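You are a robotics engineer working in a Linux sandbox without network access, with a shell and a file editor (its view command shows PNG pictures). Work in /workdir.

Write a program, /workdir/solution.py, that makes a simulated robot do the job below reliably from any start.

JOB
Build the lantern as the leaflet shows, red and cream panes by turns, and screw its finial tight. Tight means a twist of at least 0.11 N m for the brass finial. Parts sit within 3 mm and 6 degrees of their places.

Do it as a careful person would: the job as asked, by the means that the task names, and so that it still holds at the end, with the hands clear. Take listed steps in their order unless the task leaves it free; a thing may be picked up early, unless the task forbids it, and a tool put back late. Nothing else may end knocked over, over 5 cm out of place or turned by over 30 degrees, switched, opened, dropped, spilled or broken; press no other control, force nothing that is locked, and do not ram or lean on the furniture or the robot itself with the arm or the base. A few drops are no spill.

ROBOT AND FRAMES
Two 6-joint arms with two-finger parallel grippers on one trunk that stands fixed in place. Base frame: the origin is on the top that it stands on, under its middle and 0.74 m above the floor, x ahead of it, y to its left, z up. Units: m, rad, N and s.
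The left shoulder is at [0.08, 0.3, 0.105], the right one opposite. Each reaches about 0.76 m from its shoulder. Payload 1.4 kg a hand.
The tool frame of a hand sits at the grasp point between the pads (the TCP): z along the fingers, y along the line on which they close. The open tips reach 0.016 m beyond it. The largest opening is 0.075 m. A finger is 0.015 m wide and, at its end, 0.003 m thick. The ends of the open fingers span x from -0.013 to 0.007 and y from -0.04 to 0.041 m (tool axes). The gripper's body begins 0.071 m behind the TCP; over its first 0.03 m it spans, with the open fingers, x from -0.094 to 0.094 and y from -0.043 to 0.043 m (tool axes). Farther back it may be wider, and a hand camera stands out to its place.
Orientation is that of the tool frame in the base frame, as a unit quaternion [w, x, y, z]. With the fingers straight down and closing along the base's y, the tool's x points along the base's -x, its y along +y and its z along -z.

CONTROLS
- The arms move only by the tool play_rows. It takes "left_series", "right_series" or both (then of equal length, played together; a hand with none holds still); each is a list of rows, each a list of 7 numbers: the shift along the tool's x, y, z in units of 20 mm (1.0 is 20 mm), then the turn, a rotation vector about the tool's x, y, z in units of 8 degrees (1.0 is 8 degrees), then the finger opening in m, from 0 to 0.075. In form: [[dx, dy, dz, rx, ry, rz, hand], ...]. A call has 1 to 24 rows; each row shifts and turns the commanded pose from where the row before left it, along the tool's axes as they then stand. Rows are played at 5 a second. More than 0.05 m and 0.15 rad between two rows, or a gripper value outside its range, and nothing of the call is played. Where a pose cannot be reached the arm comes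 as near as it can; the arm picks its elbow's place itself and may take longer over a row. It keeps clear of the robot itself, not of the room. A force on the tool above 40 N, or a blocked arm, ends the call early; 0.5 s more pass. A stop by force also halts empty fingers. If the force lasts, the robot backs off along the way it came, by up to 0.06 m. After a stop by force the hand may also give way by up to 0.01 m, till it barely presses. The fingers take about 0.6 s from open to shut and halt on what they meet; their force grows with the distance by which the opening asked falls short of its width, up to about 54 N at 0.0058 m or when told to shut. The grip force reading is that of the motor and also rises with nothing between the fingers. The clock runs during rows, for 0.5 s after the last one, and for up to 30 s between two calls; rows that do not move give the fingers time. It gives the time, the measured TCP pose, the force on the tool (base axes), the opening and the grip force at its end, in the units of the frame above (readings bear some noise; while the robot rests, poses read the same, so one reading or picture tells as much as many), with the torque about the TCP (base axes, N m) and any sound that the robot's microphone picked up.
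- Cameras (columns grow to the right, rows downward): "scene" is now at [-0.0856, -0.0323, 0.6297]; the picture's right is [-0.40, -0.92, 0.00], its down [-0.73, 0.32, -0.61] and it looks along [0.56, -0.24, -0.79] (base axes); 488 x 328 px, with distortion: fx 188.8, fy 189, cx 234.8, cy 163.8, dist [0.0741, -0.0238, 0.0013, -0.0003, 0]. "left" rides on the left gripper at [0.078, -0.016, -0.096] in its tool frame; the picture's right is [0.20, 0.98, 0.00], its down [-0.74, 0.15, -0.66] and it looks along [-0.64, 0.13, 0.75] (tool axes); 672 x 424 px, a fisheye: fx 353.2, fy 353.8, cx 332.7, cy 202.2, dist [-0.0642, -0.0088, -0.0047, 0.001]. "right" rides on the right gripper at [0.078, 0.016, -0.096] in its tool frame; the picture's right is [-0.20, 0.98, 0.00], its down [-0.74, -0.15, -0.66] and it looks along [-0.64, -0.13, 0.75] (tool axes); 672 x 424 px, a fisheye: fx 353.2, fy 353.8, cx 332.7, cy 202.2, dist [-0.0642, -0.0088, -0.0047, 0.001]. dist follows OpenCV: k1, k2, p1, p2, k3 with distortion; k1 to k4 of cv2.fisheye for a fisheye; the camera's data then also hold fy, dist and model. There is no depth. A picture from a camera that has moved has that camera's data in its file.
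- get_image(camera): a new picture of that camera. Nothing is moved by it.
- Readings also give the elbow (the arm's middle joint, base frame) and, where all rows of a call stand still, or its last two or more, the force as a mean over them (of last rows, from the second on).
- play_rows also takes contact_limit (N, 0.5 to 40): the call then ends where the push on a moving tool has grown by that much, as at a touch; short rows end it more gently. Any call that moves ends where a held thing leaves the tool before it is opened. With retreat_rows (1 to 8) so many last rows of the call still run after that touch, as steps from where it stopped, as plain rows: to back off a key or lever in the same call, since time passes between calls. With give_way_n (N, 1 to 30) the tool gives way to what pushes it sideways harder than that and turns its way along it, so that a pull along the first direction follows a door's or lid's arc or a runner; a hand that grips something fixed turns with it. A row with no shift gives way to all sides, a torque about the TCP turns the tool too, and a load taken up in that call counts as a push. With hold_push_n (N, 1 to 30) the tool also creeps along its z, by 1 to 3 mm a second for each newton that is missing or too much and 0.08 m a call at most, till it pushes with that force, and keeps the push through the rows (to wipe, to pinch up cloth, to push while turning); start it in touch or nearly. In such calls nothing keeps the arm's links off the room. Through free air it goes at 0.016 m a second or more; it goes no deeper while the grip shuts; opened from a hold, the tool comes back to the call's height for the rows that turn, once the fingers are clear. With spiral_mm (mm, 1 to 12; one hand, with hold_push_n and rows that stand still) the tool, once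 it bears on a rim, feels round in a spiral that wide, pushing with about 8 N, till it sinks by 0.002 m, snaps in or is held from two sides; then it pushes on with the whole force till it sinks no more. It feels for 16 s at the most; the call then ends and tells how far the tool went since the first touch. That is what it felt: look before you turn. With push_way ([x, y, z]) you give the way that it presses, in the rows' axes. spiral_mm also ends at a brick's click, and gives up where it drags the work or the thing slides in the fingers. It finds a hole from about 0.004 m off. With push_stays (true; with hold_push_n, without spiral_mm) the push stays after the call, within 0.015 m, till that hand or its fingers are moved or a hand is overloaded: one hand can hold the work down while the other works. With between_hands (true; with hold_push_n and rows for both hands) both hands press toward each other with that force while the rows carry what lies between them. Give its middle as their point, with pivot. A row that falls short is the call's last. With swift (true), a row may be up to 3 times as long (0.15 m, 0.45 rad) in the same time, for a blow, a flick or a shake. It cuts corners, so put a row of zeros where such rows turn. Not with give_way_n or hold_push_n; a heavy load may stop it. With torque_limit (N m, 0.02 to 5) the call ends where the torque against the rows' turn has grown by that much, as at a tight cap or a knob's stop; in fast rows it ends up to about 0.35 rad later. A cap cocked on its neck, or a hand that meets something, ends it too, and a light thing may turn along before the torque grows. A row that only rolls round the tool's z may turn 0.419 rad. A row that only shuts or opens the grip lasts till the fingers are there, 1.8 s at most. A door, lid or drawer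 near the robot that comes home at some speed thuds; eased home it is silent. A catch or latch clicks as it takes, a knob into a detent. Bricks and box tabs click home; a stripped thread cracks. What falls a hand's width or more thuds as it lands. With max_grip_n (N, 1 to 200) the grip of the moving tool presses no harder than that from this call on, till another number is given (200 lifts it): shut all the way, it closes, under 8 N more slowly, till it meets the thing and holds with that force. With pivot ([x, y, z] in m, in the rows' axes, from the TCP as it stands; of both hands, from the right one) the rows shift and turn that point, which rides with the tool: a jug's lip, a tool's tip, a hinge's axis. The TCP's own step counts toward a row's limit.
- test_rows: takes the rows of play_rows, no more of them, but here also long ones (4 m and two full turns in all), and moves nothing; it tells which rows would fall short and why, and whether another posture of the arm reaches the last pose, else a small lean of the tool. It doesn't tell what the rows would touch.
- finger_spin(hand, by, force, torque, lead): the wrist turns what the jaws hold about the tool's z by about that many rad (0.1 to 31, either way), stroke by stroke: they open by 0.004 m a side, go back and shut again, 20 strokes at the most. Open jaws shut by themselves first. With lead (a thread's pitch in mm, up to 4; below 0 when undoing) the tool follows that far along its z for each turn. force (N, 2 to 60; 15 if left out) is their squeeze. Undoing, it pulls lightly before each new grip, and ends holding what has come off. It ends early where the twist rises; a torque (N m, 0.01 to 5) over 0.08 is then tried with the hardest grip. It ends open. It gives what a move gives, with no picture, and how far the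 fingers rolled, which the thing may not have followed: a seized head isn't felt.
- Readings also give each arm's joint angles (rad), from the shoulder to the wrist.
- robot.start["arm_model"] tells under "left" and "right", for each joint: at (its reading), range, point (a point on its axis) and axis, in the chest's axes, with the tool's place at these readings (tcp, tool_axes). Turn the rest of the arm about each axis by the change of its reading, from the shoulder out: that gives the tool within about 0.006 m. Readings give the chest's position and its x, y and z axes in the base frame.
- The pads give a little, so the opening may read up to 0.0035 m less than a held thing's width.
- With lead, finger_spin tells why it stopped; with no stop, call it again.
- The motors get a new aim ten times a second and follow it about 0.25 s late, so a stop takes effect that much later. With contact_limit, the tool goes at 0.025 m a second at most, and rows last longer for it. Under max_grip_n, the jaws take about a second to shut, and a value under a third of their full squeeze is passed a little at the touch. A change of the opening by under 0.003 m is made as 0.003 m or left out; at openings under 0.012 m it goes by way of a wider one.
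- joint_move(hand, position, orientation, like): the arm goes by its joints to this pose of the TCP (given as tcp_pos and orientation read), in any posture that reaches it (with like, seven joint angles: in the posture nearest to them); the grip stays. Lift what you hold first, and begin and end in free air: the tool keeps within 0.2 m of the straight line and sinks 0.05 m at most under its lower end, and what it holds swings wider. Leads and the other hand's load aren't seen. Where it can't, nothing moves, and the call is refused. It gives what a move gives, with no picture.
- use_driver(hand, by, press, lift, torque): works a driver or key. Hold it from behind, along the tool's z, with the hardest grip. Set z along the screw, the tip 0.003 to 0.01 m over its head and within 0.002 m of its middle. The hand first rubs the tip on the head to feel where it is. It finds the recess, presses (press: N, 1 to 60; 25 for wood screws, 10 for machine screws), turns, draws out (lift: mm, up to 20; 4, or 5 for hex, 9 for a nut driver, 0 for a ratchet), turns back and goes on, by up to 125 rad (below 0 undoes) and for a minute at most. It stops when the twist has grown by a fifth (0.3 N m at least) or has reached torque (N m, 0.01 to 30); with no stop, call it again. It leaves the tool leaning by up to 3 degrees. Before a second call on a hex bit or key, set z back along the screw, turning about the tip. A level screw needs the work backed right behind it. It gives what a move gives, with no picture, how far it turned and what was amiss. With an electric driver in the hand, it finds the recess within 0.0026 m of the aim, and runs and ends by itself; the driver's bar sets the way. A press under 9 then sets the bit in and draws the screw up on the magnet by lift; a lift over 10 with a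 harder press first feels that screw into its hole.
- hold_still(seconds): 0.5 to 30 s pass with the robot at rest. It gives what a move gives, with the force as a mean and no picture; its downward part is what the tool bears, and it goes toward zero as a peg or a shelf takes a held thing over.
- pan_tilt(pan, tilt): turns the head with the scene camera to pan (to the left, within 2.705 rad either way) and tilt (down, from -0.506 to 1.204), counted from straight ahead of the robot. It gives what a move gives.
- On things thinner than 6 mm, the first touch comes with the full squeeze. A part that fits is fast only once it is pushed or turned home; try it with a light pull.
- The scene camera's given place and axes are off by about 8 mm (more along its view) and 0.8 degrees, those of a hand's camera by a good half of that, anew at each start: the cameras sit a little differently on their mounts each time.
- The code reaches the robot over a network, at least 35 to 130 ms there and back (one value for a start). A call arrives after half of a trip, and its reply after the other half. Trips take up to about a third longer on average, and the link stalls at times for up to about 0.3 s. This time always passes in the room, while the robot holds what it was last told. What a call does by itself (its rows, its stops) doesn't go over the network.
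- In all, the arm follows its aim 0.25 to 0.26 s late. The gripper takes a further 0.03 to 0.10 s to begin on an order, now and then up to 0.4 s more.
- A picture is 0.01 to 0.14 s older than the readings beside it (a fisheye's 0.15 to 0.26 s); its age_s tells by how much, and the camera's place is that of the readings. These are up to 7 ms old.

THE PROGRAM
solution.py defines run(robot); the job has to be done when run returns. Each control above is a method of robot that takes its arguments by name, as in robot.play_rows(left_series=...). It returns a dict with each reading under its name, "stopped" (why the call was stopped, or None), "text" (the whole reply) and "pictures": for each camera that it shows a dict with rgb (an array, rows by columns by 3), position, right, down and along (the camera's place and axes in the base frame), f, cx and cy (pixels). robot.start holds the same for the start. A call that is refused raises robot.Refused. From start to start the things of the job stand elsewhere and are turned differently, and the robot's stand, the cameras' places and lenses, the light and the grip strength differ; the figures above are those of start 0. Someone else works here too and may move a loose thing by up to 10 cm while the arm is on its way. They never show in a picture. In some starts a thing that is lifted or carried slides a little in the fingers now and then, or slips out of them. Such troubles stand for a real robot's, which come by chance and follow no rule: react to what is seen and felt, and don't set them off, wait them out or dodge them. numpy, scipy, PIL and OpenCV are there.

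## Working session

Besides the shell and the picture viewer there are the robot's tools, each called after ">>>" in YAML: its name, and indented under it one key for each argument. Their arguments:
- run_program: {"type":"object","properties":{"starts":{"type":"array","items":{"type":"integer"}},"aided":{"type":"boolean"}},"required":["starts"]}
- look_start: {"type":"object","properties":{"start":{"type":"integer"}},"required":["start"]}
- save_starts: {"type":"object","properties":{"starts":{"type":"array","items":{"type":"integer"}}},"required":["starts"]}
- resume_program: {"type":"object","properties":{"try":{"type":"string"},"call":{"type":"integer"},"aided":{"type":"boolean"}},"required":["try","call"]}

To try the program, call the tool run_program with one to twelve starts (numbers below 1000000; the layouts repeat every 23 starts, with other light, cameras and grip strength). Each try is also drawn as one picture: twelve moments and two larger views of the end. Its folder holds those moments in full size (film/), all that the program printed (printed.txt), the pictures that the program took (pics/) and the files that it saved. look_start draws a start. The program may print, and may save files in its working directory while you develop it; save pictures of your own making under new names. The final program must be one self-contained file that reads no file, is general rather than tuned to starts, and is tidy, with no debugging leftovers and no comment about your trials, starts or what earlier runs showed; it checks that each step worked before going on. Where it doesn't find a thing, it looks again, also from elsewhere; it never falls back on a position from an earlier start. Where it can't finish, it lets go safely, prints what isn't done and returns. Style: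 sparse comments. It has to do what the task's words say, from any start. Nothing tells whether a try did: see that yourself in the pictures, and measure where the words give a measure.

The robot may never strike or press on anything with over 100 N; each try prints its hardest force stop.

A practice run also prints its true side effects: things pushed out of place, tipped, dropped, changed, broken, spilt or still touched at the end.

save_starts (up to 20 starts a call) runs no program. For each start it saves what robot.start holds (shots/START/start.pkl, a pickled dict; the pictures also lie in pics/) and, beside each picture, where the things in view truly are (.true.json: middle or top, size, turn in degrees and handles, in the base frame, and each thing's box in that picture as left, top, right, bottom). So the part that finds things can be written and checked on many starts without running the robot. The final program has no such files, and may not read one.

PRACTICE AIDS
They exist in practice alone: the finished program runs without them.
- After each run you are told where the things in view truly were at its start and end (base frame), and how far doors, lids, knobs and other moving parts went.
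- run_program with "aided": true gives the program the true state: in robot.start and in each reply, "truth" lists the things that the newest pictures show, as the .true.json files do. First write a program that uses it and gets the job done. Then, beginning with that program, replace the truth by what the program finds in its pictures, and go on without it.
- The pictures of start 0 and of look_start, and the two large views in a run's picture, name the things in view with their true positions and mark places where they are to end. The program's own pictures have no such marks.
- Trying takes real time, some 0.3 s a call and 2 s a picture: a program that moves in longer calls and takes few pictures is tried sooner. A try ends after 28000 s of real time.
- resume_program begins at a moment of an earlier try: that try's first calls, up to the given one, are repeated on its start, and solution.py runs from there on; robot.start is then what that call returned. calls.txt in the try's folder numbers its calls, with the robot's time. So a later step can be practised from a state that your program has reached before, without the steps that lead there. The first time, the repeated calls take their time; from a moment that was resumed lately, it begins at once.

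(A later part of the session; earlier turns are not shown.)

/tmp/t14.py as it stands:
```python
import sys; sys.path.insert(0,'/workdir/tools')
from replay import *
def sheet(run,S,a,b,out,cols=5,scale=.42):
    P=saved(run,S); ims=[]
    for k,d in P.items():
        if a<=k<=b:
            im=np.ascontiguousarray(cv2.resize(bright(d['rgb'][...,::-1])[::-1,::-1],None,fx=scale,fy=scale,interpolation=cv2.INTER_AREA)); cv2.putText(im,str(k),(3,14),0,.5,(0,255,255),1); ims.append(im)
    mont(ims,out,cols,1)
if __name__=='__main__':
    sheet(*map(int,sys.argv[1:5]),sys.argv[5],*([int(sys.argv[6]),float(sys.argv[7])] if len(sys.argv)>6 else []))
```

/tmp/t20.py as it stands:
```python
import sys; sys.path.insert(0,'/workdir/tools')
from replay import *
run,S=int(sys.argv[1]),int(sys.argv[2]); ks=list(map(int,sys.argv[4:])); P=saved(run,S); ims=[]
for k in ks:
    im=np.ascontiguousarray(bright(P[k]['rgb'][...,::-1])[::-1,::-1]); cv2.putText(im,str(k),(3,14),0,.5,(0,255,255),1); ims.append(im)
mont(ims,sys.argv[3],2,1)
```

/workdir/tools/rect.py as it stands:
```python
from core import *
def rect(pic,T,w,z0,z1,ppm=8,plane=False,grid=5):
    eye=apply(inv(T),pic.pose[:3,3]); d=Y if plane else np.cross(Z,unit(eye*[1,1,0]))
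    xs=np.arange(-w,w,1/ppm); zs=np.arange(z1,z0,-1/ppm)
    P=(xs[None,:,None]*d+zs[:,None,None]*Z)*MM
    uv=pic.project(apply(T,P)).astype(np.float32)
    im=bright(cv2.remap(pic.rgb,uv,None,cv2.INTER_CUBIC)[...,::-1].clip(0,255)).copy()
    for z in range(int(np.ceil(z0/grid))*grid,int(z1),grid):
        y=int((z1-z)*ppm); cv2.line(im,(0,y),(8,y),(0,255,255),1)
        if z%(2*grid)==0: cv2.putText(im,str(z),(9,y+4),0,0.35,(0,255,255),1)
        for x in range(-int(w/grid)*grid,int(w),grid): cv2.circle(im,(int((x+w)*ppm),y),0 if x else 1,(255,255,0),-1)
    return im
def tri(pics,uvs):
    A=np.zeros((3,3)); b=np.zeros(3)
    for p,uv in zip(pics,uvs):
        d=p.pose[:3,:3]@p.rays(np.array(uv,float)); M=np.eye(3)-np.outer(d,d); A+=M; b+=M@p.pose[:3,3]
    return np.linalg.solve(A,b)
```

```bash
cd /workdir; cat src/j_finial.py src/k_job.py src/z_run.py
```

```text
# ---------------------------------------------------------------- the finial

TURNING = hold(0.02, 44, 0.005)
THREAD, TIGHT = 0.0065, 0.21


class Fitter(Builder):
    def __init__(self, robot):
        super().__init__(robot)
        self.tight, self.upright, self.pinches_tried = False, False, itertools.count()

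    def steady_roof(self):
        """The frame sways, so the left hand holds the roof by its eave while the finial is turned."""
        self.roof.leave(same_turn(pose(Z * ROOF_Z), self.roof.place), self.base)
        pinch = self.learn_left_arm(self.roof.pose, next(self.pinches_tried))
        with self.left_hand() as arm:
            self.open_to(0.024)
            arm.sync()
            for back in (0.02, 0.0, -0.003):
                arm.slide(backed(pinch, back), step=0.004, pace=0.15, rest=0)
                arm.settle(backed(pinch, back))
                arm.play([], rest=2)
                f = fit(arm.picture(), self.lantern(), self.base.pose, NEARBY, WIDE)
                arm.origin = self.base.pose @ inv(f.pose) @ arm.origin
                if back > 0:
                    continue
                if 0.002 < arm.grip(0, max_grip_n=50, rest=6) < 0.008:
                    self.left_holds = self.roof
                    return
                arm.grip(0.024)
        raise Trouble("the left hand gets no hold of the roof")

    def see_finial(self):
        """How far the finial stands above the hub."""
        pic = self.arm.picture()
        self.see_roof(pic)
        f = fit(pic, FINIAL, self.finial.pose, np.r_[0.5 * MM, 0.5 * MM, 2 * MM, [0.3 * DEG] * 3], WIDE)
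        if f.match > 0.35:
            self.finial.leave(pose(Z * max(HUB_TOP, (inv(self.roof.pose) @ f.pose)[2, 3])), self.roof)
        return self.finial.place[2, 3] - HUB_TOP

    def round_finial(self, yaw):
        p = apply(self.base.pose, Z * (ROOF_Z + 0.001 + self.finial.place[2, 3]))
        return flat(p[0], p[1], bearing_from("right", p) + yaw * DEG, p[2]) @ TURNING

    def swing_to(self, yaw, **options):
        now = wrap(heading(self.arm.tool[:3, 2]) - heading(self.round_finial(0)[:3, 2])) / DEG
        yaws = np.linspace(now, yaw, 2 + int(abs(yaw - now) / 4.5))[1:]
        return self.arm.follow([self.arm.motors(self.round_finial(y))[0] for y in yaws], rest=0, **options)

    def stroke(self, start, end, pace):
        """Turns the finial by one swing of the wrist; true where the twist stops it."""
        arm = self.arm
        self.swing_to(start)
        arm.steer(ORIGIN, self.round_finial(start)[:3, 3], [MM, 1.5 * MM, 1.5 * MM])
        held = abs(arm.grip(0, max_grip_n=28, rest=5) - 2 * FINIAL_R) < 0.004
        halted = held and not self.swing_to(end, pace=pace, torque_limit=TIGHT)
        stopped = halted and "torque" in (arm.reply["stopped"] or "")
        arm.relax()
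        arm.grip(0.042, rest=3)
        if not held:
            raise Lost(self.finial)
        return stopped

    def screw_finial(self):
        self.open_to(0.042)
        self.travel(self.round_finial(30))
        stops = 0
        for n in range(48):
            if stops or n % 4 == 0:
                self.arm.sync()
                left = self.see_finial()
            if stops and left > 0.001:
                self.stroke(-40, 52, 0.5)
                stops = 0
            stops = stops + 1 if self.stroke(54, -42, 1.0 if left > 0.0018 else 0.5) else 0
            if stops == 2:
                self.tight = True
                return self.lift_hand()
        raise Trouble("the finial doesn't come tight")

    def fit_finial(self):
        finial, seat = self.finial, pose(Z * (HUB_TOP + THREAD))
        loose, target = finial.host is None and self.held is None, self.roof.pose @ seat
        if loose and self.hold_for(finial, target) is None:
            self.withdraw_left()
            self.restand(finial, target)
        if self.left_holds is None:
            self.steady_roof()
        if loose:
            self.fetch(finial, target)
        if finial.host is None:
            self.put(seat, self.roof)
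        self.screw_finial()

    def right_frame(self):
        """Lets the roof go and checks that it stands over the base; a frame that leans is led back by the finial."""
        arm, middle = self.arm, self.round_finial(30)
        self.withdraw_left()
        for _ in range(3):
            self.travel(shifted(middle, Z * 0.036))
            pic = arm.picture()
            f = hunt(pic, ROOF, self.roof.pose, self.roof.pose, ON_TABLE, self.covers(pic, *self.built()))
            off = (f.pose - self.base.pose)[:3, 3] * [1, 1, 0]
            self.upright = f.match > 0.35 and length(off) < 0.009
            if self.upright or f.match < 0.45:
                return
            arm.sync()
            arm.grip(0.06)
            arm.slide(shifted(middle, off), step=0.004, pace=0.2)
            arm.grip(0, max_grip_n=15, rest=8)
            arm.slide(middle, step=0.002, pace=0.1)
            arm.relax()
            arm.grip(0.06, rest=6)
            self.lift_hand()


# ---------------------------------------------------------------- the whole job

class Job(Fitter):
    def __init__(self, robot):
        super().__init__(robot)
        self.mishaps = (Trouble, robot.Refused, ValueError, LookupError)
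        self.surveyed = False

    def regain(self):
        """After a mishap, lifts the hand and looks where the loose parts are now."""
        self.arm.sync()
        with contextlib.suppress(Lost):
            self.check_grip()
        self.lift_hand()
        if self.left_holds is None:
            self.withdraw_left()
        if not self.surveyed:
            return
        if self.held is None:
            self.open_to(OPEN)
        table = TableMap(self.look_round())
        self.check_grip()
        if self.held is not self.base:
            self.locate(self.base, table)
            if self.roof.host is None:
                self.check_posts(table.pics)
        for part in self.parts:
            in_rack = part.name == "post" and lean(part.pose) < 20 * DEG
            if part not in (self.held, self.base) and (part.astray or part.host is None and not in_rack):
                self.locate(part, table)

    def work(self):
        """Takes the job up wherever it stands."""
        if not self.surveyed:
            self.survey()
            self.surveyed = True
        self.build_frame()
        if not self.tight:
            self.fit_finial()
        self.right_frame()

    def persevere(self, patience=8):
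        """Works on through setbacks, until so many have come in a row with nothing gained."""
        most, setbacks = -1, 0
        while setbacks < patience:
            try:
                if setbacks:
                    self.regain()
                else:
                    self.rise()
                return self.work()
            except self.mishaps as mishap:
                print(f"Setback: {mishap}.")
                setbacks = 1 if len(self.built()) > most else setbacks + 1
                most = max(most, len(self.built()))

    def stand_down(self):
        """Puts down what is still held, and takes both hands away."""
        with contextlib.suppress(*self.mishaps):
            self.check_grip()
            if self.held is not None:
                self.put_away()
        with contextlib.suppress(*self.mishaps):
            if self.held is not None:
                self.arm.lower(ORIGIN, 0.02)
                self.let_go(self.arm.tool @ self.in_hand)
        with contextlib.suppress(*self.mishaps):
            if self.left_holds in self.panes:
                self.other.lower(ORIGIN, 0.03)
            self.withdraw_left()
        with contextlib.suppress(*self.mishaps):
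            if self.surveyed:
                aside = bearing_from("right", self.base.pose[:3, 3]) / DEG - 60
                self.travel(reaching("right", 0.22, aside, 0.22, 0, 19))

    def report(self):
        loose = collections.Counter(p.name for p in self.parts if p.host in (None, self.rack) and p is not self.base)
        if self.upright:
            print("The lantern is built and its finial is tight.")
        elif self.tight:
            print("Not done: the finial is tight, but the frame isn't seen to stand upright.")
        elif self.surveyed:
            print("Not done:", *(f"{count} x {name} not fitted," for name, count in loose.items()), "finial not tight.")
        else:
            print("Not done: the parts were not all found, so nothing is built.")


def run(robot):
    job = Job(robot)
    job.persevere()
    job.stand_down()
    job.report()
```

```bash
cd /workdir; cat src/i_build.py
```

```text
NEARBY = np.r_[2 * MM, 2 * MM, 1.2 * MM, 0.3 * DEG, 0.3 * DEG, 0.6 * DEG]
UNKNOWN_ARM = np.r_[[18 * MM] * 3, [4 * DEG] * 3]
SWAY = np.r_[2 * MM, 2 * MM, MM, 0.4 * DEG, 0.4 * DEG, 1.5 * DEG]
ORIGIN = np.zeros(3)


class Hand(Workplace):
    """Takes parts and seats them."""

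    def __init__(self, robot):
        super().__init__(robot)
        self.grasp, self.planned_hold, self.unsure = None, None, False
        self.hand_overs = itertools.count()

    def reach(self, part, grasp=None):
        riders = [p for p in self.parts if p.host is part]
        return Reach(self.arm, self.solids(part, *riders), grasp or GRASPS[part.name])

    def leaned(self, part):
        """A part's pose once it is gripped; a pane can lean in the rack, which brings a far one within reach."""
        t = part.pose
        if part.host is not self.rack or radius_from("right", t[:3, 3]) < 0.38:
            return t
        return turned(t, -2.5 * DEG * t[:3, 1] * np.sign(t[1, 1]), apply(t, 0.006 * Z))

    def resting(self, part):
        """The pose for which a hold is chosen; a part may seem sunk into the table by some millimetres."""
        balls = moved_balls(part.model.balls, part.pose)
        return shifted(self.leaned(part), Z * max(0.0, (balls[:, 3] - balls[:, 2]).max()))

    def hold_for(self, part, target):
        return self.reach(part).hold(self.resting(part), target)

    def best_hold(self, part, target):
        g = self.hold_for(part, target)
        if g is None:
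            raise Trouble(f"the hand can't get at the {part.name}")
        return g

    def see(self, part, spread):
        """Looks at a part once more, or at the rack or the lantern that it sits in."""
        pic = self.arm.picture()
        if part.host in (self.base, self.rack):
            return self.see_host(part.host, pic)
        if spread is FALLEN:
            root = spread_at(pose(apply(part.pose, part.model.middle)), FALLEN, part.pose)
            spread = root @ root.T
        f = fit(pic, part.model, part.pose, spread, WIDE, self.covers(pic, part))
        if f.match < 0.3:
            raise Lost(part)
        part.leave(f.pose)

    def see_rack(self, pic):
        model = make_pane_rack([(p.model, p.place) for p in self.racked()])
        f = fit(pic, model, level(self.rack.pose), NEARBY, WIDE, self.covers(pic, *self.racked()))
        if f.seen > 40 and f.match > 0.3:
            self.rack.leave(f.pose)

    def see_lantern(self, pic):
        f = fit(pic, self.lantern(), level(self.base.pose), NEARBY, WIDE, self.covers(pic, *self.built()))
        if f.seen > 40 and f.match < 0.32:
            raise Lost(self.base)
        if f.seen > 40:
            self.base.leave(f.pose)

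    def see_roof(self, pic):
        f = fit(pic, ROOF, self.roof.pose, SWAY, WIDE, self.covers(pic, *self.built()))
        if f.seen < 40 or f.match < 0.32:
            raise Lost(self.roof)
        self.roof.leave(inv(self.base.pose) @ f.pose, self.base)

    def see_host(self, host, pic):
        if host is not None:
            {self.roof: self.see_roof, self.base: self.see_lantern, self.rack: self.see_rack}[host](pic)

    def see_held(self, pic, least=0.0):
        """Finds how the part lies in the fingers, and how far it has slid; less than least doesn't count."""
        part, pic = self.held, between_fingers(pic)
        t = pic.tool @ self.in_hand
        others = self.solids() + [s for p in self.parts if p.host is part for s in p.solids()]
        for twin in self.posts if part.name == "post" else ():
            if twin is not part:
                blind_out(pic, moved_balls(POST.balls, twin.pose), 2)
        f = fit(pic, part.model, t, between_pads(self.in_hand, 0.03 * DEG), WIDE, others)
        f = fit(pic, part.model, t, between_pads(self.in_hand, 0.2 * DEG), (1.5, 1.5), others, f.pose)
        far = hunt(pic, part.model, t, pic.tool, SLID, others, 1000)
        f = far if far.match > f.match + 0.08 else f
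        slid = length(gap(t, f.pose)[:3]) if f.seen > 20 and f.match > 0.3 else 0.0
        if slid > least:
            self.in_hand = inv(pic.tool) @ f.pose
        return slid

    def approach(self, part, g, grasp):
        """Brings the open fingers round a part."""
        arm, self.grasp = self.arm, grasp
        self.open_to(grasp.opening)
        self.travel(way_out(arm, part.pose @ g)[-1])
        self.see(part, grasp.spread)
        arm.sync()
        way_in = way_out(arm, part.pose @ g)[1::-1] + [shifted(part.pose @ g, Z * 0.001)]
        if not arm.follow([arm.motors(t)[0] for t in way_in], pace=0.25, rest=0):
            raise Lost(part)
        arm.steer(ORIGIN, (part.pose @ g)[:3, 3], [MM, 1.2 * MM, 1.5 * MM])

    def take(self, part, g, grasp):
        arm, self.planned_hold = self.arm, g
        g = inv(part.pose) @ self.leaned(part) @ g
        self.approach(part, g, grasp)
        arm.play([], rest=2)
        self.see(part, grasp.spread)
        if grasp.spread is FALLEN:
            arm.lower(ORIGIN, (part.pose @ g)[2, 3] - 0.002)
        if abs(arm.grip(0, max_grip_n=grasp.force, rest=6) - grasp.width) > 0.003:
            arm.grip(grasp.opening)
            raise Lost(part)
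        self.unsure = self.left_holds is part
        if self.unsure:
            self.withdraw_left()
        self.held, self.in_hand = part, squeezed(inv(arm.tool) @ part.pose, part.name == "pane")
        self.lift(part.pose[:3, 2] if part.name == "post" and lean(part.pose) < 20 * DEG else Z)

    def lift(self, way):
        self.arm.load = self.grasp.weight
        self.arm.slide(shifted(self.arm.tool, way * (self.grasp.depth + 0.006)), step=0.004, pace=0.15)
        self.check_grip()
        if self.grasp.width != PANE[0]:
            self.see_held(self.arm.picture())

    def free_spots(self, part, poses_at):
        """(cost, pose) choices of free places on the table; poses_at gives the part's poses at a place and bearing."""
        room, options = Room(self.arm, self.solids(part)), []
        for radius, around in itertools.product(np.arange(0.2, 0.45, 0.035), np.arange(-80, 75, 8) * DEG):
            p = shoulder("right") * [1, 1, 0] + radius * bearing(around)
            outwards = self.rack.pose[1, 3] - p[1]
            cost = 8 * length((p - self.arm.tool[:3, 3])[:2]) + 40 * max(0.0, outwards)
            for t in poses_at(p, around) if outwards < 0.11 else ():
                clear = room.gaps(moved_balls(part.model.balls, t), table=False).min()
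                if clear > 0.012:
                    options.append((cost + 150 * max(0.0, 0.035 - clear), t))
        return options

    def upright_spots(self, part):
        yaws = range(0, 180, 30) if part.name == "pane" else [0]
        return self.free_spots(part, lambda p, around: [flat(*p[:2], around + a * DEG) for a in yaws])

    def square(self):
        """Stands a pane that has slid on the table between loose fingers, and grips it anew."""
        arm, g = self.arm, self.planned_hold
        empty, spots = Room(arm, self.solids(), None, 0.011), self.upright_spots(self.held)
        spots += [(cost, t @ spin(180)) for cost, t in spots]
        t = easiest(spots, lambda t: strain(empty, [t @ g, shifted(t @ g, Z * 0.03)]))[1]
        self.travel(shifted(found(t, "free place") @ g, Z * 0.03))
        arm.sync()
        arm.slide(shifted(t @ g, Z * 0.018), step=0.004, pace=0.15, rest=0)
        arm.lower(ORIGIN, g[2, 3] - 0.004)
        self.check_grip()
        arm.relax()
        t, seen = level(arm.tool @ self.in_hand), False
        for _ in range(5):
            tool = t @ (g if seen else spin(0 if g[1, 2] > 0 else 180) @ pane_hold(g[2, 3], 8))
            arm.grip(0.011, rest=6)
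            arm.slide(tool, step=0.003, pace=0.15, rest=0)
            arm.steer(ORIGIN, tool[:3, 3], [MM, 1.2 * MM, 1.5 * MM])
            arm.grip(0, max_grip_n=self.grasp.force, rest=8)
            self.in_hand = squeezed(inv(arm.tool) @ t, True)
            self.check_grip()
            pic, t = between_fingers(arm.picture()), arm.tool @ self.in_hand
            shift = foot_shift(pic, t)
            if seen and (shift is None or abs(shift) < 0.0015):
                break
            seen = shift is not None
            t = level(t @ pose(near_edge(pic, t) * (shift if seen else 0.012)))
            self.in_hand = squeezed(inv(arm.tool) @ t, True)
        self.unsure = False
        self.lift(Z)

    def let_go(self, t, host=None):
        arm, grasp = self.arm, self.grasp
        arm.load = 0.0
        arm.relax()
        if grasp.width == PANE[0]:
            # A pane that still rocks would fall against the side of its slot.
            arm.grip(0.011, rest=40)
        else:
            arm.grip(grasp.width + 0.004, rest=6)
        arm.grip(grasp.opening - 0.004, rest=2)
        self.held.leave(t, host)
        self.held = None
        self.lift_hand()

    def lift_hand(self):
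        self.arm.follow([self.arm.motors(t)[0] for t in way_out(self.arm, self.arm.tool)], pace=0.3)

    def set_down(self, t):
        """Puts what the hand holds on the table, or a post in its rack."""
        arm = self.arm
        if self.held.name == "post" and lean(t) < 1:
            return self.put(t, None)
        self.travel(shifted(t @ inv(self.in_hand), Z * 0.018))
        if self.look(None)[1] > 0.003:
            self.travel(shifted(t @ inv(self.in_hand), Z * 0.018))
        arm.sync()
        arm.slide(shifted(t @ inv(self.in_hand), Z * 0.004), step=0.004, pace=0.15, rest=0)
        arm.lower(self.in_hand[:3, 3], t[2, 3] - 0.006)
        self.check_grip()
        t = arm.tool @ self.in_hand
        if self.held.name == "pane" and lean(t) < 20 * DEG:
            # A pane topples unless it is let go within a degree or two of upright.
            arm.settle(shifted(level(t), Z * (t[2, 3] + 0.001)) @ inv(self.in_hand), 0.15 * DEG)
        self.let_go(level(t) if lean(t) < 20 * DEG else t)

    def put_away(self):
        """Puts what the hand holds down, wherever its hold allows."""
        reach, g = self.reach(self.held, self.grasp), inv(self.in_hand)
        t = easiest(self.stations(self.held), lambda t: reach.turn(t, g)[0])[1]
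        self.set_down(found(t, "free place") @ reach.turn(t, g)[1])

    def over(self, seat, host, height, aside=ORIGIN):
        """The tool pose that holds the part over the mouth of its seat."""
        return shifted(placed(seat, host) @ inv(self.in_hand), Z * (self.grasp.depth + height) + aside)

    def look(self, host):
        """Looks at the host and at the held part; gives how far that has slid, where one picture tells."""
        self.check_grip()
        pic = self.arm.picture()
        if self.held is not self.roof:
            self.see_host(host, pic)
        return pic, 0.0 if self.grasp.width == PANE[0] else self.see_held(pic, 1.5 * MM)

    def bring(self, seat, host):
        """Carries the part to just before its seat; gives the seat, turned as the hand likes it."""
        part = self.held
        for _ in range(3):
            if part.name == "pane" and self.unsure:
                self.square()
            turn = self.reach(part, self.grasp).turn(placed(seat, host), inv(self.in_hand))[1]
            if turn is None:
                if host is not None:
                    self.put_away()
                raise Trouble(f"the {part.name} lies awry in the fingers")
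            turned_seat, aside = seat @ turn, 0.008 * Z
            if host is self.base and (part.name == "pane" or part.name == "post" and len(self.racked()) < 6):
                aside = 0.032 * unit(host.pose[:3, :3] @ seat[:3, 3] * [1, 1, 0]) + 0.002 * Z
            self.travel(eased(self.arm, self.over(turned_seat, host, 0.005, aside)))
            pic, slid = self.look(host)
            self.unsure = part.name == "pane" and pane_has_slid(between_fingers(pic), pic.tool @ self.in_hand)
            if slid < 0.003 and not self.unsure:
                break
        return turned_seat

    def tap(self, seat, host, search):
        """Taps the part on its seat a few times, each at the likeliest place; true once it has sunk in."""
        arm, part, grasp = self.arm, self.held, self.grasp
        across = unit(self.over(seat, host, 0)[:3, 1] * [1, 1, 0])
        axes = np.array([across, np.cross(Z, across)])

        def rim():
            return placed(seat, host)[:3, 3] + Z * grasp.depth

        def foot():
            return apply(arm.tool, self.in_hand[:3, 3]) - rim()

        def aim(aside):
            goal = rim() + aside + 0.0035 * arm.arc(rim())
            return arm.steer(self.in_hand[:3, 3], goal, np.r_[search.play / 2, 1.6 * MM])

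        arm.sync()
        for count in range(5):
            aside = search.best() @ axes
            arm.slide(self.over(seat, host, 0.004 if count else 0.006, aside), pace=0.15, rest=0)
            if part is self.roof:
                arm.settle(self.over(seat, host, 0.0035, aside))
            if count == 0:
                aim(aside)
                arm.play([], rest=2)
                if self.look(host)[1] > 0.004:
                    return False
            self.check_grip()
            if not aim(aside) and length(foot()[:2] - aside[:2]) > 0.002:
                return False
            here = foot()
            if arm.lower(self.in_hand[:3, 3], rim()[2] - min(0.005, 0.6 * grasp.depth)) and length(foot()[:2]) < 0.007:
                self.check_grip()
                if part is self.finial:
                    return True
                home = self.over(seat, host, -0.001 - grasp.depth, foot() * [1, 1, 0])
                arm.slide(home, step=0.002, pace=0.08, rest=0)
                arm.lower(self.in_hand[:3, 3], rim()[2] - grasp.depth - 0.003)
                if foot()[2] < -0.55 * grasp.depth:
                    return True
                arm.slide(self.over(seat, host, 0.002, foot() * [1, 1, 0]), step=0.002, pace=0.15, rest=0)
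            elif foot()[2] > 0.0025 and part.name == "pane":
                return False
            search.missed(axes @ (here - arm.arc(rim()) * here[2]))
        return False

    def put(self, seat, host):
        """Brings what the hand holds into its seat on a host."""
        arm, part, grip = self.arm, self.held, None
        for _ in range(7):
            turned_seat = self.bring(seat, host)
            again = self.in_hand is grip
            if not again:
                grip, search = self.in_hand, Search(self.grasp.play)
            before, sunk, self.unsure = arm.tool, False, True
            try:
                sunk = self.tap(turned_seat, host, search)
                self.unsure = again or search.taps < 5
            finally:
                if not sunk:
                    arm.slide(shifted(arm.tool, Z * 0.003), pace=0.15, rest=0)
                    arm.slide(before, pace=0.15, rest=0)
            if sunk:
                self.check_grip()
                self.let_go(turned_seat, host)
                return self.see_host(host, arm.picture())
        raise Trouble(f"the {part.name} doesn't go in")

    def stations(self, part):
        """(cost, pose) choices of where a part may be put down."""
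        if part.name == "post":
            holes = [self.post_rack.pose @ t for t in POST_PLACES]
            spots = [(0, t) for t in holes if all(length(gap(t, p.pose)[:3]) > 0.012 for p in self.known(part))]
        else:
            spots = [] if self.held is part and self.grasp is EDGEWISE else self.upright_spots(part)
        if part in (self.base, self.roof):
            return spots + ([(0, level(part.pose))] if part.pose[2, 3] < 0.01 else [])
        spots += [(cost + 3, t) for cost, t in self.free_spots(
            part, lambda p, around: [lying(part.model, p, around + a * DEG) for a in (-80, 80)])]
        if part is self.finial:
            # The left arm will reach for the roof from its side.
            return [(cost + 60 * max(0.0, t[1, 3] - self.base.pose[1, 3]), t) for cost, t in spots]
        return spots

    def learn_left_arm(self, roof, choice):
        """Learns the left arm's errors from how the lantern looks on a way to its eave; gives the pinch at its end."""
        self.open_to(OPEN)
        self.travel(reaching("right", 0.25, bearing_from("right", self.base.pose[:3, 3]) / DEG - 55, 0.2, 0, 15))
        with self.left_hand() as arm:
            ways = ways_to_pinch(Room(arm, self.solids(*self.built()), None, OPEN), roof)
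            if not ways:
                raise Trouble("the left hand can't get at the lantern")
            *way, pinch = ways[choice % len(ways)][1]
            arm.grip(OPEN)
            pics, seen = [arm.picture(18)], []
            for tool in way:
                self.travel(tool)
                pic = arm.picture(10)
                f = hunt(pic, self.lantern(), self.base.pose, pic.pose, UNKNOWN_ARM / (3 if seen else 1))
                if f.seen < 120 or f.match < 0.36:
                    raise Lost(self.base)
                pics, seen = pics + [pic], seen + [(pic, f)]
                place, = calibrate(arm, [seen], camera_on_hand("left", pics))
                arm.origin = level(self.base.pose) @ inv(place) @ arm.origin
        return pinch

    def hand_over(self, pane, target):
        """Takes a pane by its edges and gives it to the left hand, to take it again by its faces; false if it can't."""
        reach, holds = self.reach(pane, HANDING), self.reach(pane).holds_at(target)
        picks = sorted(reach.holds_at(self.resting(pane)), key=lambda p: p[0])
        if not picks or self.left_holds is not None:
            return False
        count = next(self.hand_overs)
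        self.learn_left_arm(shifted(self.base.pose, Z * ROOF_Z), count)
        self.withdraw_left()
        for _, g in picks[:6]:
            plan = meeting(self.arm, self.other, self.things(pane), g, holds, np.random.default_rng(count))
            if plan is not None:
                pane.leave(pane.place @ reach.turn(self.resting(pane), g)[1], pane.host)
                self.take(pane, g, EDGEWISE)
                self.pass_to_left(*plan)
                return True
        return False

    def pass_to_left(self, t, tool):
        pane, right = self.held, self.arm
        self.travel(t @ inv(self.in_hand))
        self.look(None)
        right.sync()
        right.settle(t @ inv(self.in_hand), 0.6 * DEG)
        pane.leave(right.tool @ self.in_hand)
        with self.left_hand() as left:
            self.open_to(SIDE_OPENING)
            self.travel(backed(tool, 0.07))
            left.sync()
            left.slide(tool, step=0.004, pace=0.2, rest=0)
            left.settle(tool, 0.6 * DEG)
            if not 0.002 < left.grip(0, max_grip_n=40, rest=6) < 0.008:
                left.grip(SIDE_OPENING)
                raise Trouble("the left hand gets no hold of the pane")
        self.left_holds, self.held, right.load = pane, None, 0.0
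        right.grip(EDGEWISE.opening)
        pics = [right.picture()]
        right.slide(backed(right.tool, 0.035), step=0.004, pace=0.2)
        match, t = refine(pics + [right.picture()], pane.model, pane.pose, self.solids(pane))
        if match < 0.4:
            raise Lost(pane)
        pane.leave(t)

    def restand(self, part, target):
        """Puts a part down so that the hand can take it as it needs to, or at least so that it lies more handily."""
        @functools.lru_cache(None)
        def onward(k):
            t = stations[k][1]
            cost = easiest(holds, lambda g: usual.turn(t, g)[0])[0]
            if lean(t) < 1 or cost < np.inf:
                return cost
            return 8 + reaches[-1].turn(t, tip_hold(2 * part.model.middle[2] - 0.012, 56, 0.0))[0]

        def strain_of(choice):
            reach, g, k = choice
            topples = reach.grasp is EDGEWISE and lean(stations[k][1]) < 1
            cost = np.inf if topples else reach.turn(stations[k][1], g)[0]
            return cost if np.isinf(cost) else cost + onward(k)

        usual, stations = self.reach(part), self.stations(part)
        holds = usual.holds_at(target)
        reaches = [self.reach(part, grasp) for grasp in MAKESHIFTS.get(part.name, ())]
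        picks = [(cost, reach, g) for reach in reaches for cost, g in reach.holds_at(self.resting(part))]
        picks.sort(key=lambda p: p[0])
        choice = holds and easiest([(cost + more, (reach, g, k)) for cost, reach, g in picks[:10]
                                    for k, (more, _) in enumerate(stations)], strain_of)[1]
        if not choice:
            raise Trouble(f"the hand can't get at the {part.name}")
        reach, g, k = choice
        part.leave(part.place @ reach.turn(self.resting(part), g)[1], part.host)
        self.take(part, g, reach.grasp)
        self.set_down(stations[k][1] @ reach.turn(stations[k][1], g)[1])

    def fetch(self, part, target):
        """Takes a part so that it can be brought to a target."""
        for _ in range(2):
            if self.hold_for(part, target) is None and not (part in self.panes and self.hand_over(part, target)):
                self.restand(part, target)
        self.take(part, self.best_hold(part, target), GRASPS[part.name])


class Builder(Hand):
    def handy_place(self):
        """A free place for the base at which one hand reaches all its seats with ease, and the other its roof."""
        def pinch_strain(t):
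            ways = ways_to_pinch(left, shifted(t, Z * ROOF_Z))
            return 6 * max(0.0, 0.012 - ways[0][0]) if ways else 0.3

        now, options = level(self.base.pose), []
        room, left = Room(self.arm, self.solids(self.base, self.candle)), Room(self.other, self.fixed, None, OPEN)
        for radius, around in itertools.product(np.arange(0.23, 0.305, 0.01), np.arange(-40, 60, 2) * DEG):
            t = same_turn(flat(*(shoulder("right") + radius * bearing(around))[:2], around), now)
            clear = room.gaps(moved_balls(BASE.balls, t), table=False).min()
            crowding = (3 * max(0.0, 0.03 - clear) + 0.3 * max(0.0, 0.055 - clear)
                        + max(0.0, 0.22 - length(gap(t, self.roof.pose)[:2])))
            options.append((abs(radius - 0.27) + 0.1 * length(gap(now, t)[:3]) + crowding, t))
        return easiest(options, pinch_strain)[1]

    def draw_base_near(self):
        target = self.handy_place()
        d = gap(level(self.base.pose), target)
        if self.held is None and (length(d[:3]) > 0.015 or abs(d[5]) > 6 * DEG):
            g = self.hold_for(self.base, target)
            if g is not None:
                self.take(self.base, g, GRASPS["base"])
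        if self.held is self.base:
            self.set_down(target)
            self.see(self.base, ON_TABLE)

    def install(self, part, seat):
        target = self.base.pose @ seat
        if part is self.roof and self.held is None:
            g = self.best_hold(part, target)
            self.open_to(OPEN)
            self.travel(shifted(target @ self.reach(part).turn(target, g)[1] @ g, Z * 0.016))
            self.see_lantern(self.arm.picture())
        if self.held is None:
            self.fetch(part, target)
        self.put(seat, self.base)

    def next_of(self, parts, seat):
        """One that can be taken as it stands comes first, since that leaves more room round one that has fallen."""
        loose = [p for p in parts if p.host is not self.base]
        if self.held in loose:
            return self.held
        if self.held is not None:
            self.put_away()
        handy = (p for p in loose if self.hold_for(p, self.base.pose @ seat) is not None)
        return next(handy, max(loose, key=lambda p: lean(p.pose) > 20 * DEG))

    def near_to_far(self, seats):
        return sorted(seats, key=lambda t: radius_from("right", (self.base.pose @ t)[:3, 3]))

    def fill(self, parts, seats):
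        """Puts those of some like parts that are still loose into the seats that are still empty."""
        for seat in seats:
            if not any(p.host is self.base and length(gap(p.place, seat)[:3]) < 0.01 for p in parts):
                self.install(self.next_of(parts, seat), seat)

    def check_posts(self, pics):
        """Posts that have been knocked count as loose again; true if all still stand."""
        for post in self.posts:
            t = knocked(pics, post.pose, self.solids(post)) if post.host is self.base else None
            if t is not None:
                match, fitted = refine(pics, POST, t, self.solids(post))
                post.leave(fitted if match > 0.45 else t)
                post.astray = match <= 0.45
        return all(post.host is self.base for post in self.posts)

    def slants(self):
        """How far each pane leans in its slot, as seen from above the others."""
        angles, votes, pics = np.arange(-5, 5.1, 0.25) * DEG, {pane: [] for pane in self.panes}, []
        self.open_to(GRASPS["pane"].opening)
        above = [way_out(self.arm, pane.pose @ self.best_hold(pane, pane.pose))[-1] for pane in self.panes]
        for tool in sorted(above, key=lambda t: self.arm.motors(t)[0][5]):
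            self.travel(tool)
            pic = self.arm.picture()
            self.see_lantern(pic)
            pics.append(pic)
            for pane in self.panes:
                poses = [pane.pose @ pose(r=rot(Y * a)) for a in angles]
                scores = sweep(pic, pane.model, poses, 1.5, self.solids(pane), tag=SILK)
                if scores.max() > 0.55 and length((tool - pane.pose)[:2, 3]) > 0.03:
                    votes[pane].append(angles[scores.argmax()])
        if not self.check_posts(pics):
            raise Trouble("a post has been knocked")
        for pane in self.panes:
            if not votes[pane]:
                raise Lost(pane)
        return [np.median(votes[pane]) for pane in self.panes]

    def straighten_panes(self):
        for _ in range(8):
            leaning = [pane for pane, slant in zip(self.panes, self.slants()) if abs(slant) > 1.4 * DEG]
            if not leaning:
                return
            for pane in leaning:
                self.approach(pane, self.best_hold(pane, pane.pose), GRASPS["pane"])
                self.arm.grip(0, max_grip_n=10, rest=8)
                self.held = pane
                self.let_go(pane.place, self.base)

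    def check_roof(self):
        self.see_roof(self.arm.picture())
        if self.roof.place[2, 3] > ROOF_Z + 0.0028 or lean(self.roof.place) > 1.6 * DEG:
            self.roof.leave(self.roof.pose)
            raise Trouble("the roof doesn't sit flat")

    def build_frame(self):
        if self.roof.host is None and self.held is None and self.roof.pose[2, 3] > 0.1:
            self.fetch(self.roof, self.roof.pose)
            self.put_away()
        if self.held is not None and self.grasp is not GRASPS[self.held.name]:
            self.put_away()
        self.fill([self.candle], [pose(Z * FLOOR)])
        if not any(p.host is self.base for p in self.posts) and self.held in (None, self.base):
            self.draw_base_near()
        self.fill(self.posts, self.near_to_far(map(socket_place, range(6)))[::-1])
        for model, slots in ((RED, (0, 2, 4)), (CREAM, (1, 3, 5))):
            self.fill([p for p in self.panes if p.model is model], self.near_to_far(map(slot_place, slots)))
        if self.roof.host is None:
            if self.held is None:
                self.straighten_panes()
            self.fill([self.roof], [pose(Z * ROOF_Z)])
            self.check_roof()
```

```bash
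cd /workdir; python3 /tmp/t14.py 73 54 876 965 /tmp/v1.png; ls runs/073_start54; sed -n 815,900p runs/073_start54/calls.txt | cut -c1-200
```

```text
calls.txt
film
film.png
pics
printed.txt
solution.py
815 1199.3 s play_rows
816 1199.3 s get_image
817 1201.7 s play_rows
818 1202.4 s play_rows
819 1203.2 s play_rows
820 1203.9 s play_rows
821 1204.7 s play_rows
822 1205.7 s play_rows
823 1205.7 s get_image
824 1207.8 s play_rows
825 1211.5 s play_rows
826 1211.5 s get_image
827 1212.4 s joint_move
828 1214.5 s play_rows
829 1215.3 s play_rows
830 1216.2 s play_rows
831 1216.3 s get_image
832 1218.9 s play_rows
833 1221.3 s play_rows
834 1221.3 s get_image
835 1232.0 s play_rows
836 1236.7 s play_rows
837 1236.8 s get_image
838 1237.8 s joint_move
839 1239.0 s play_rows
840 1239.7 s play_rows
841 1240.5 s play_rows
842 1241.2 s play_rows
843 1242.0 s play_rows
844 1242.8 s play_rows
845 1243.6 s play_rows
846 1244.4 s play_rows
847 1245.4 s play_rows
848 1246.3 s play_rows
849 1246.4 s get_image
850 1247.4 s play_rows
851 1248.1 s play_rows
852 1248.9 s play_rows
853 1249.7 s play_rows
854 1250.4 s play_rows
855 1251.2 s play_rows
856 1252.0 s play_rows
857 1252.8 s play_rows
858 1253.5 s play_rows
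859 1254.3 s play_rows
860 1255.1 s play_rows
861 1255.8 s play_rows
862 1256.7 s play_rows
863 1257.5 s play_rows
864 1258.2 s play_rows
865 1259.0 s play_rows
866 1261.0 s play_rows
867 1261.7 s play_rows
868 1262.6 s play_rows
869 1263.4 s play_rows
870 1264.1 s play_rows
871 1264.9 s play_rows
872 1265.6 s play_rows
873 1266.4 s play_rows
874 1267.2 s play_rows
875 1268.0 s play_rows
876 1268.8 s play_rows
877 1269.6 s play_rows
878 1270.3 s play_rows
879 1271.1 s play_rows
880 1272.0 s play_rows
881 1273.0 s play_rows
882 1273.8 s play_rows
883 1275.7 s play_rows
884 1276.9 s play_rows
885 1279.1 s play_rows
886 1279.1 s get_image
887 1284.6 s play_rows
888 1287.6 s play_rows
889 1288.4 s joint_move
890 1288.4 s get_image
891 1290.2 s play_rows
892 1291.0 s play_rows
893 1291.8 s play_rows
894 1294.8 s play_rows
895 1295.5 s play_rows
896 1296.9 s play_rows
897 1297.7 s joint_move
898 1300.0 s play_rows
899 1305.5 s play_rows
900 1305.5 s get_image
```

View /tmp/v1.png

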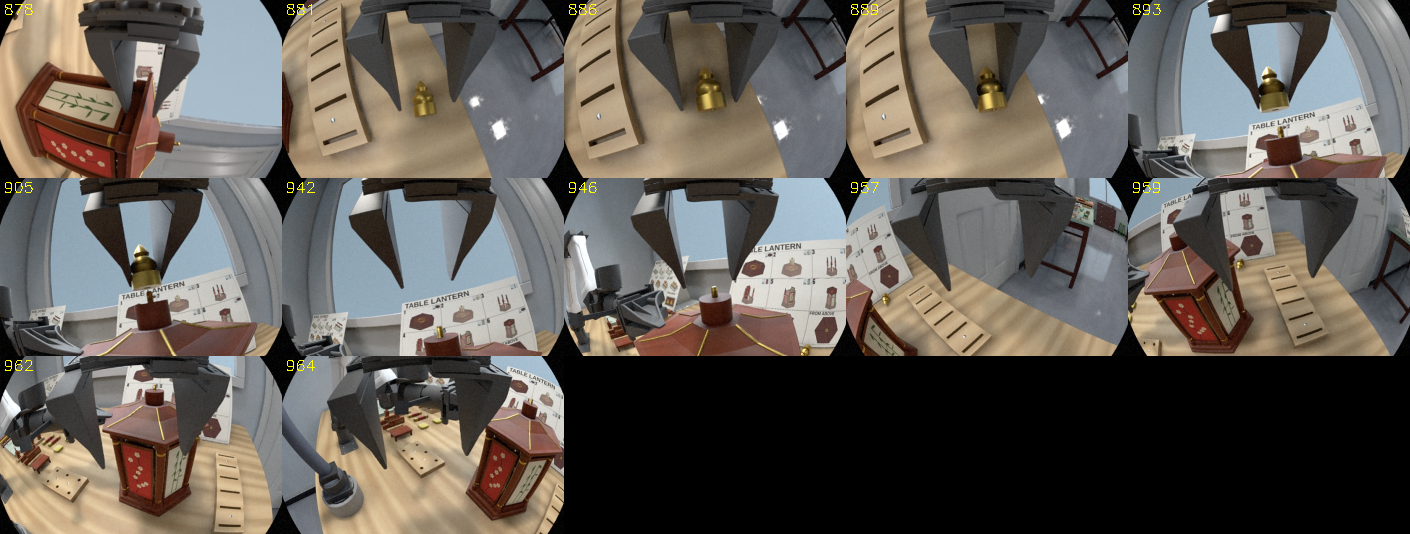

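```bash
cd /workdir; python3 /tmp/t20.py 73 54 /tmp/v2.png 893 905 942 946; cat src/h_hand.py
```

```text
# ---------------------------------------------------------------- picking and placing

def spin(a):
    return flat(0, 0, a * DEG)


def hold(height, tilt, back=0.0, yaw=0.0):
    """A tool pose in a part's axes; angles in degrees."""
    return spin(yaw) @ pose((-back, 0, height), hand_axes(0, tilt * DEG))


def pane_hold(height, tilt):
    """Beyond a tilt of 15 degrees the camera no longer sees the pane's foot."""
    return hold(height, tilt, 0.016 - tilt * 0.0005, 90)


def tip_hold(height, tilt, reach):
    """A hold on a lying part, in which the fingertips come so far beyond its middle."""
    tips = 0.016 * abs(np.sin(tilt * DEG)) + 0.006 * abs(np.cos(tilt * DEG))
    return hold(height, tilt, np.sign(tilt) * (tips - reach))


def tip_holds(model, heights, reaches):
    """Those at all angles in which the part stays clear of the palm."""
    tilts = (-130, -116, -103, -90, -76, -62, -50, -35, -20, 20, 35, 45, 56, 64, 76, 90, 103, 116, 124)
    holds = [(abs(t) / 30 - 150 * r + 15 * (heights[0] - h), tip_hold(h, t, r))
             for h, r, t in itertools.product(heights, reaches, tilts)]
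    return [(cost, g) for cost, g in holds if moved_balls(model.balls, inv(g))[:, 2].min() > -0.048]


def skew_hold(skew, tilt):
    """A hold on the lying finial between its point and the rim of its foot."""
    middle = (0, -np.sign(skew) * FINIAL_R / 2, 0.0207)
    return pose(middle, rot(X * skew * DEG) @ hand_axes(0, tilt * DEG)) @ pose((0.0015, 0, -0.009))


# How a part is gripped and seated. holds are (cost, tool pose) choices, turns the motions that leave the part the same,
# depth how far it goes into its seat, and play how far off it may land there, across the fingers and along them.
Grasp = collections.namedtuple("Grasp", "holds turns width opening force depth play spread weight", defaults=[0.0])

ROUND = [spin(a) for a in range(0, 360, 15)]
GRASPS = {
    "base": Grasp([(abs(t - 4) / 20, hold(0.0378, t)) for t in (-4, 4, 12)], ROUND,
                  0.0462, 0.062, 40, 0.012, None, ON_TABLE, 5.0),
    "candle": Grasp([(abs(t - 8) / 20, hold(0.04, t)) for t in (-8, 0, 8, 16, 24)], ROUND,
                    0.038, 0.06, 20, 0.009, (1.2 * MM, 1.2 * MM), ON_TABLE),
    "post": Grasp([(abs(t - 10) / 20 + 250 * (h - 0.133), hold(h, t)) for t in range(2, 27, 4) for h in (0.133, 0.143)],
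                  ROUND, 0.0126, 0.032, 45, 0.012, (1.6 * MM, 1.6 * MM), np.r_[3 * MM, 3 * MM, MM, DEG, DEG, DEG]),
    "pane": Grasp([(abs(t - 10) / 20 + 1.2 * (t > 15) + cost, pane_hold(h, t))
                   for t in range(0, 26, 5) for cost, h in ((0, 0.114), (0.5, 0.122), (1.5, 0.106))], ROUND[::12],
                  0.005, 0.032, 50, 0.013, (0.6 * MM, 1.1 * MM),
                  np.r_[3 * MM, 3 * MM, MM, 0.3 * DEG, 2 * DEG, 1.5 * DEG]),
    "roof": Grasp([(abs(t - 20) / 20, hold(0.056, t, 0, yaw)) for t in (14, 20, 26, 32) for yaw in (0, 15, 30, 45)],
                  ROUND[::4], 0.0296, 0.05, 50, 0.012, (1.5 * MM, 1.5 * MM), ON_TABLE, 2.0),
    "finial": Grasp([(abs(t - 52) / 20, hold(0.017, t, 0.008)) for t in (34, 40, 46, 52, 58, 64)], ROUND,
                    0.0248, 0.048, 30, 0.0035, (0.9 * MM, 0.9 * MM), ON_ITS_SIDE),
}

# Grasps that only serve to put a part down another way.
FALLEN = np.r_[3 * MM, 3 * MM, 0.7 * MM, 0.3 * DEG, 0.3 * DEG, 2 * DEG]
MAKESHIFTS = {name: [GRASPS[name]._replace(**change) for change in changes] for name, changes in {
    "candle": [dict(holds=tip_holds(CANDLE, [0.035], [0.008]), spread=ON_ITS_SIDE)],
    "post": [dict(holds=tip_holds(POST, [0.118, 0.09], [0.004, 0.01]), spread=FALLEN,
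                  turns=ROUND + [t @ upended(POST) for t in ROUND])],
    "pane": [dict(holds=[(10 * (0.11 - h) + t / 30, hold(h, t, 0.004, 90))
                         for t in (10, 20, 45, 60) for h in (0.106, 0.096, 0.086)]),
             dict(holds=[(cost + 5, g) for cost, g in tip_holds(RED, [0.12, 0.09, 0.05, 0.012], [0.0005, 0.007])],
                  width=PANE[1], opening=0.066, force=20, spread=FALLEN)],
    "finial": [dict(holds=[(abs(t - 90) / 8, tip_hold(0.014, s * t, 0.008))
                           for t in (48, 62, 76, 90, 104, 118, 132) for s in (1, -1)]),
               dict(holds=[(6 + abs(t - 90) / 8, skew_hold(skew, s * t))
                           for t in (62, 76, 90, 104, 118) for s in (1, -1) for skew in (60, -60)],
                    width=0.041, opening=0.058)],
}.items()}

# A flat pane can only be taken by its edges, and topples if it is stood up so; the left hand takes it over instead.
EDGEWISE = MAKESHIFTS["pane"][1]
HANDING = EDGEWISE._replace(holds=[(cost, g) for cost, g in EDGEWISE.holds
                                   if g[2, 3] > 0.08 and -40 * DEG < np.arctan2(g[0, 2], -g[2, 2]) < 95 * DEG])
SIDE_HOLDS = [hold(height, side * tilt, side * 0.008, yaw) for height in (0.025, 0.068)
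              for tilt in (75, 90, 105) for side in (1, -1) for yaw in (90, -90)]
SIDE_OPENING = 0.046

EAVE = BASE_R * np.cos(30 * DEG)
PINCHES = [spin(side) @ pose((EAVE + 0.008, 0, 0.015), hand_axes(np.pi, 90 * DEG)) @ spin(roll)
           for side in range(30, 360, 60) for roll in (-90, 90)]


def squeezed(in_hand, flat_sided):
    """A part's pose in the tool's axes, once the pads have centred it."""
    side, z = in_hand[:3, np.abs(in_hand[1, :2]).argmax()], in_hand[:3, 2]
    if abs(z[1]) > 0.7:
        return in_hand
    t = turned(in_hand, swing(side, Y * np.sign(side[1])) if flat_sided else swing(z, z * [1, 0, 1]), np.zeros(3))
    return shifted(t, -Y * t[1, 3])


def between_pads(in_hand, wobble):
    """The covariance of a held part's pose; it slides and turns mostly in the pads' plane."""
    root = spread_at(np.eye(4), [1.5 * MM, 0.6 * MM, 1.5 * MM, wobble, DEG, wobble], in_hand)
    return root @ root.T


class Search:
    """Where a seat may lie from where it was seen, given the taps that missed it."""
    STEP = 0.2 * MM

    def __init__(self, play):
        steps = np.arange(-30, 31) * self.STEP
        self.grid, self.play = np.stack(np.meshgrid(steps, steps, indexing="ij"), -1), np.array(play)
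        far = ((self.grid / [0.7 * MM, 1.2 * MM]) ** 2).sum(-1)
        self.odds, self.taps = np.exp(-far / 2) + 0.05 * np.exp(-far / 12), 0

    def hits(self, at):
        return 0.85 * np.exp(-0.7 * (((self.grid - at) / self.play) ** 2).sum(-1) ** 2)

    def missed(self, at):
        self.odds *= 1 - self.hits(at)
        self.taps += 1

    def best(self):
        merit = cv2.filter2D(self.odds, -1, self.hits(0.0), borderType=cv2.BORDER_CONSTANT)
        return self.grid[np.unravel_index(merit.argmax(), merit.shape)]


def way_out(arm, tool):
    return [eased(arm, shifted(tool, Z * h)) for h in (0.012, 0.024, 0.036)]


def backed(tool, back, aside=0.0):
    return tool @ pose((aside, 0, -back))


def ways_to_pinch(room, roof):
    """(merit, tool poses) choices that lead the left hand to the roof's eave, the roomiest first."""
    ways = []
    for g, (share, first, second) in itertools.product(PINCHES, ((1.0, 0.11, 0.08), (0.3, 0.075, 0.055))):
        tools = [backed(roof @ g, *step) for step in ((first, 0.02), (second, 0.02), (0.03, 0.0), (0.0, 0.0))]
        space = min(min(0.2 * spare, room.clearance(q)) for q, spare in map(room.arm.motors, tools))
        if space > 0.008:
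            ways.append((share * space, tools))
    return sorted(ways, key=lambda way: -way[0])


def strain(room, tools, least=0.0015):
    """How near tool poses come to the arm's limits and to other things; infinite where they fail."""
    solved = [room.arm.motors(t) for t in tools]
    spare = min(s for _, s in solved)
    if spare < 0.005:
        return np.inf
    clear = min(room.clearance(q) for q, _ in solved)
    if clear < least:
        return np.inf
    q = solved[0][0]
    return (max(0.0, 0.05 / spare - 0.5) + max(0.0, 0.008 / clear - 0.7) + 0.1 * abs(q[5])
            + 2 * max(0.0, 62 * DEG - q[2]))


def easiest(options, strain_of):
    """Of (cost, option) pairs, the least sum of cost and strain, and its option."""
    best = (np.inf, None)
    for cost, option in sorted(options, key=lambda o: o[0]):
        if cost >= best[0]:
            break
        best = min(best, (cost + strain_of(option), option), key=lambda b: b[0])
    return best


class Reach:
    """How hard it is for the hand to hold a part with one grasp."""

    def __init__(self, arm, solids, grasp):
        self.arm, self.grasp = arm, grasp
        self.open, self.shut = (Room(arm, solids, None, opening) for opening in (grasp.opening, grasp.width))

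    def effort(self, tool):
        """The strain of coming to the part with open fingers, and of lifting it out of its fit with shut ones."""
        near = strain(self.open, [tool, shifted(tool, Z * (self.grasp.depth + 0.005))])
        if np.isinf(near):
            return near
        return near + 0.5 * (strain(self.open, way_out(self.arm, tool)) + strain(self.shut, [tool]))

    def turn(self, t, g):
        """The least effort of a hold on the part at a pose, and the turn of the part that gives it."""
        return easiest([(0, s) for s in self.grasp.turns], lambda s: self.effort(t @ s @ g))

    def holds_at(self, t):
        """The (cost, hold) choices that work at a pose."""
        holds = [(cost + self.turn(t, g)[0], g) for cost, g in self.grasp.holds]
        return [(cost, g) for cost, g in holds if cost < np.inf]

    def hold(self, start, target):
        """The easiest tool pose, in the part's axes, that takes it from one pose to another; or None."""
        def both_ends(g):
            cost = self.turn(start, g)[0]
            return cost if np.isinf(cost) else cost + self.turn(target, g)[0]

        g = easiest(self.grasp.holds, both_ends)[1]
        return g if g is None else self.turn(start, g)[1] @ g


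def meeting(right, left, things, edge_hold, holds, rng):
    """Where a pane can pass to the left hand and back to one of holds: its pose and the left hand's, or None."""
    def way_in(tool):
        return [tool, backed(tool, 0.035), backed(tool, 0.07)]

    def regrip(reach, t):
        return easiest(holds, lambda g: reach.turn(t, g)[0])[0]

    def crowding(option):
        t, tool = option
        giver = right.bulk(right.motors(t @ edge_hold)[0], EDGEWISE.width)
        if min(Room(left, giver, None, SIDE_OPENING).clearance(left.motors(s)[0]) for s in way_in(tool)) < 0.012:
            return np.inf
        return regrip(Reach(right, things + left.bulk(left.motors(tool)[0], 0.02), GRASPS["pane"]), t)

    rights, lefts = Room(right, things, None, EDGEWISE.opening), Room(left, things, None, SIDE_OPENING)
    usual, options = Reach(right, things, GRASPS["pane"]), []
    for *place, roll in rng.uniform((0.12, -0.15, 0, 0.04, -0.5), (0.36, 0.12, 2 * np.pi, 0.15, 0.5), (6000, 5)):
        t = flat(*place) @ pose(r=rot(X * roll))
        cost = strain(rights, way_in(t @ edge_hold)[:2], 0.012) + 10 * t[2, 3]
        if cost < np.inf and rights.gaps(moved_balls(RED.balls, t)).min() > 0.03 and regrip(usual, t) < np.inf:
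            options += [(cost + strain(lefts, way_in(t @ g), 0.015), (t, t @ g))
                        for g in SIDE_HOLDS if (t @ g)[2, 2] > -0.7]
    return easiest(options, crowding)[1]
```

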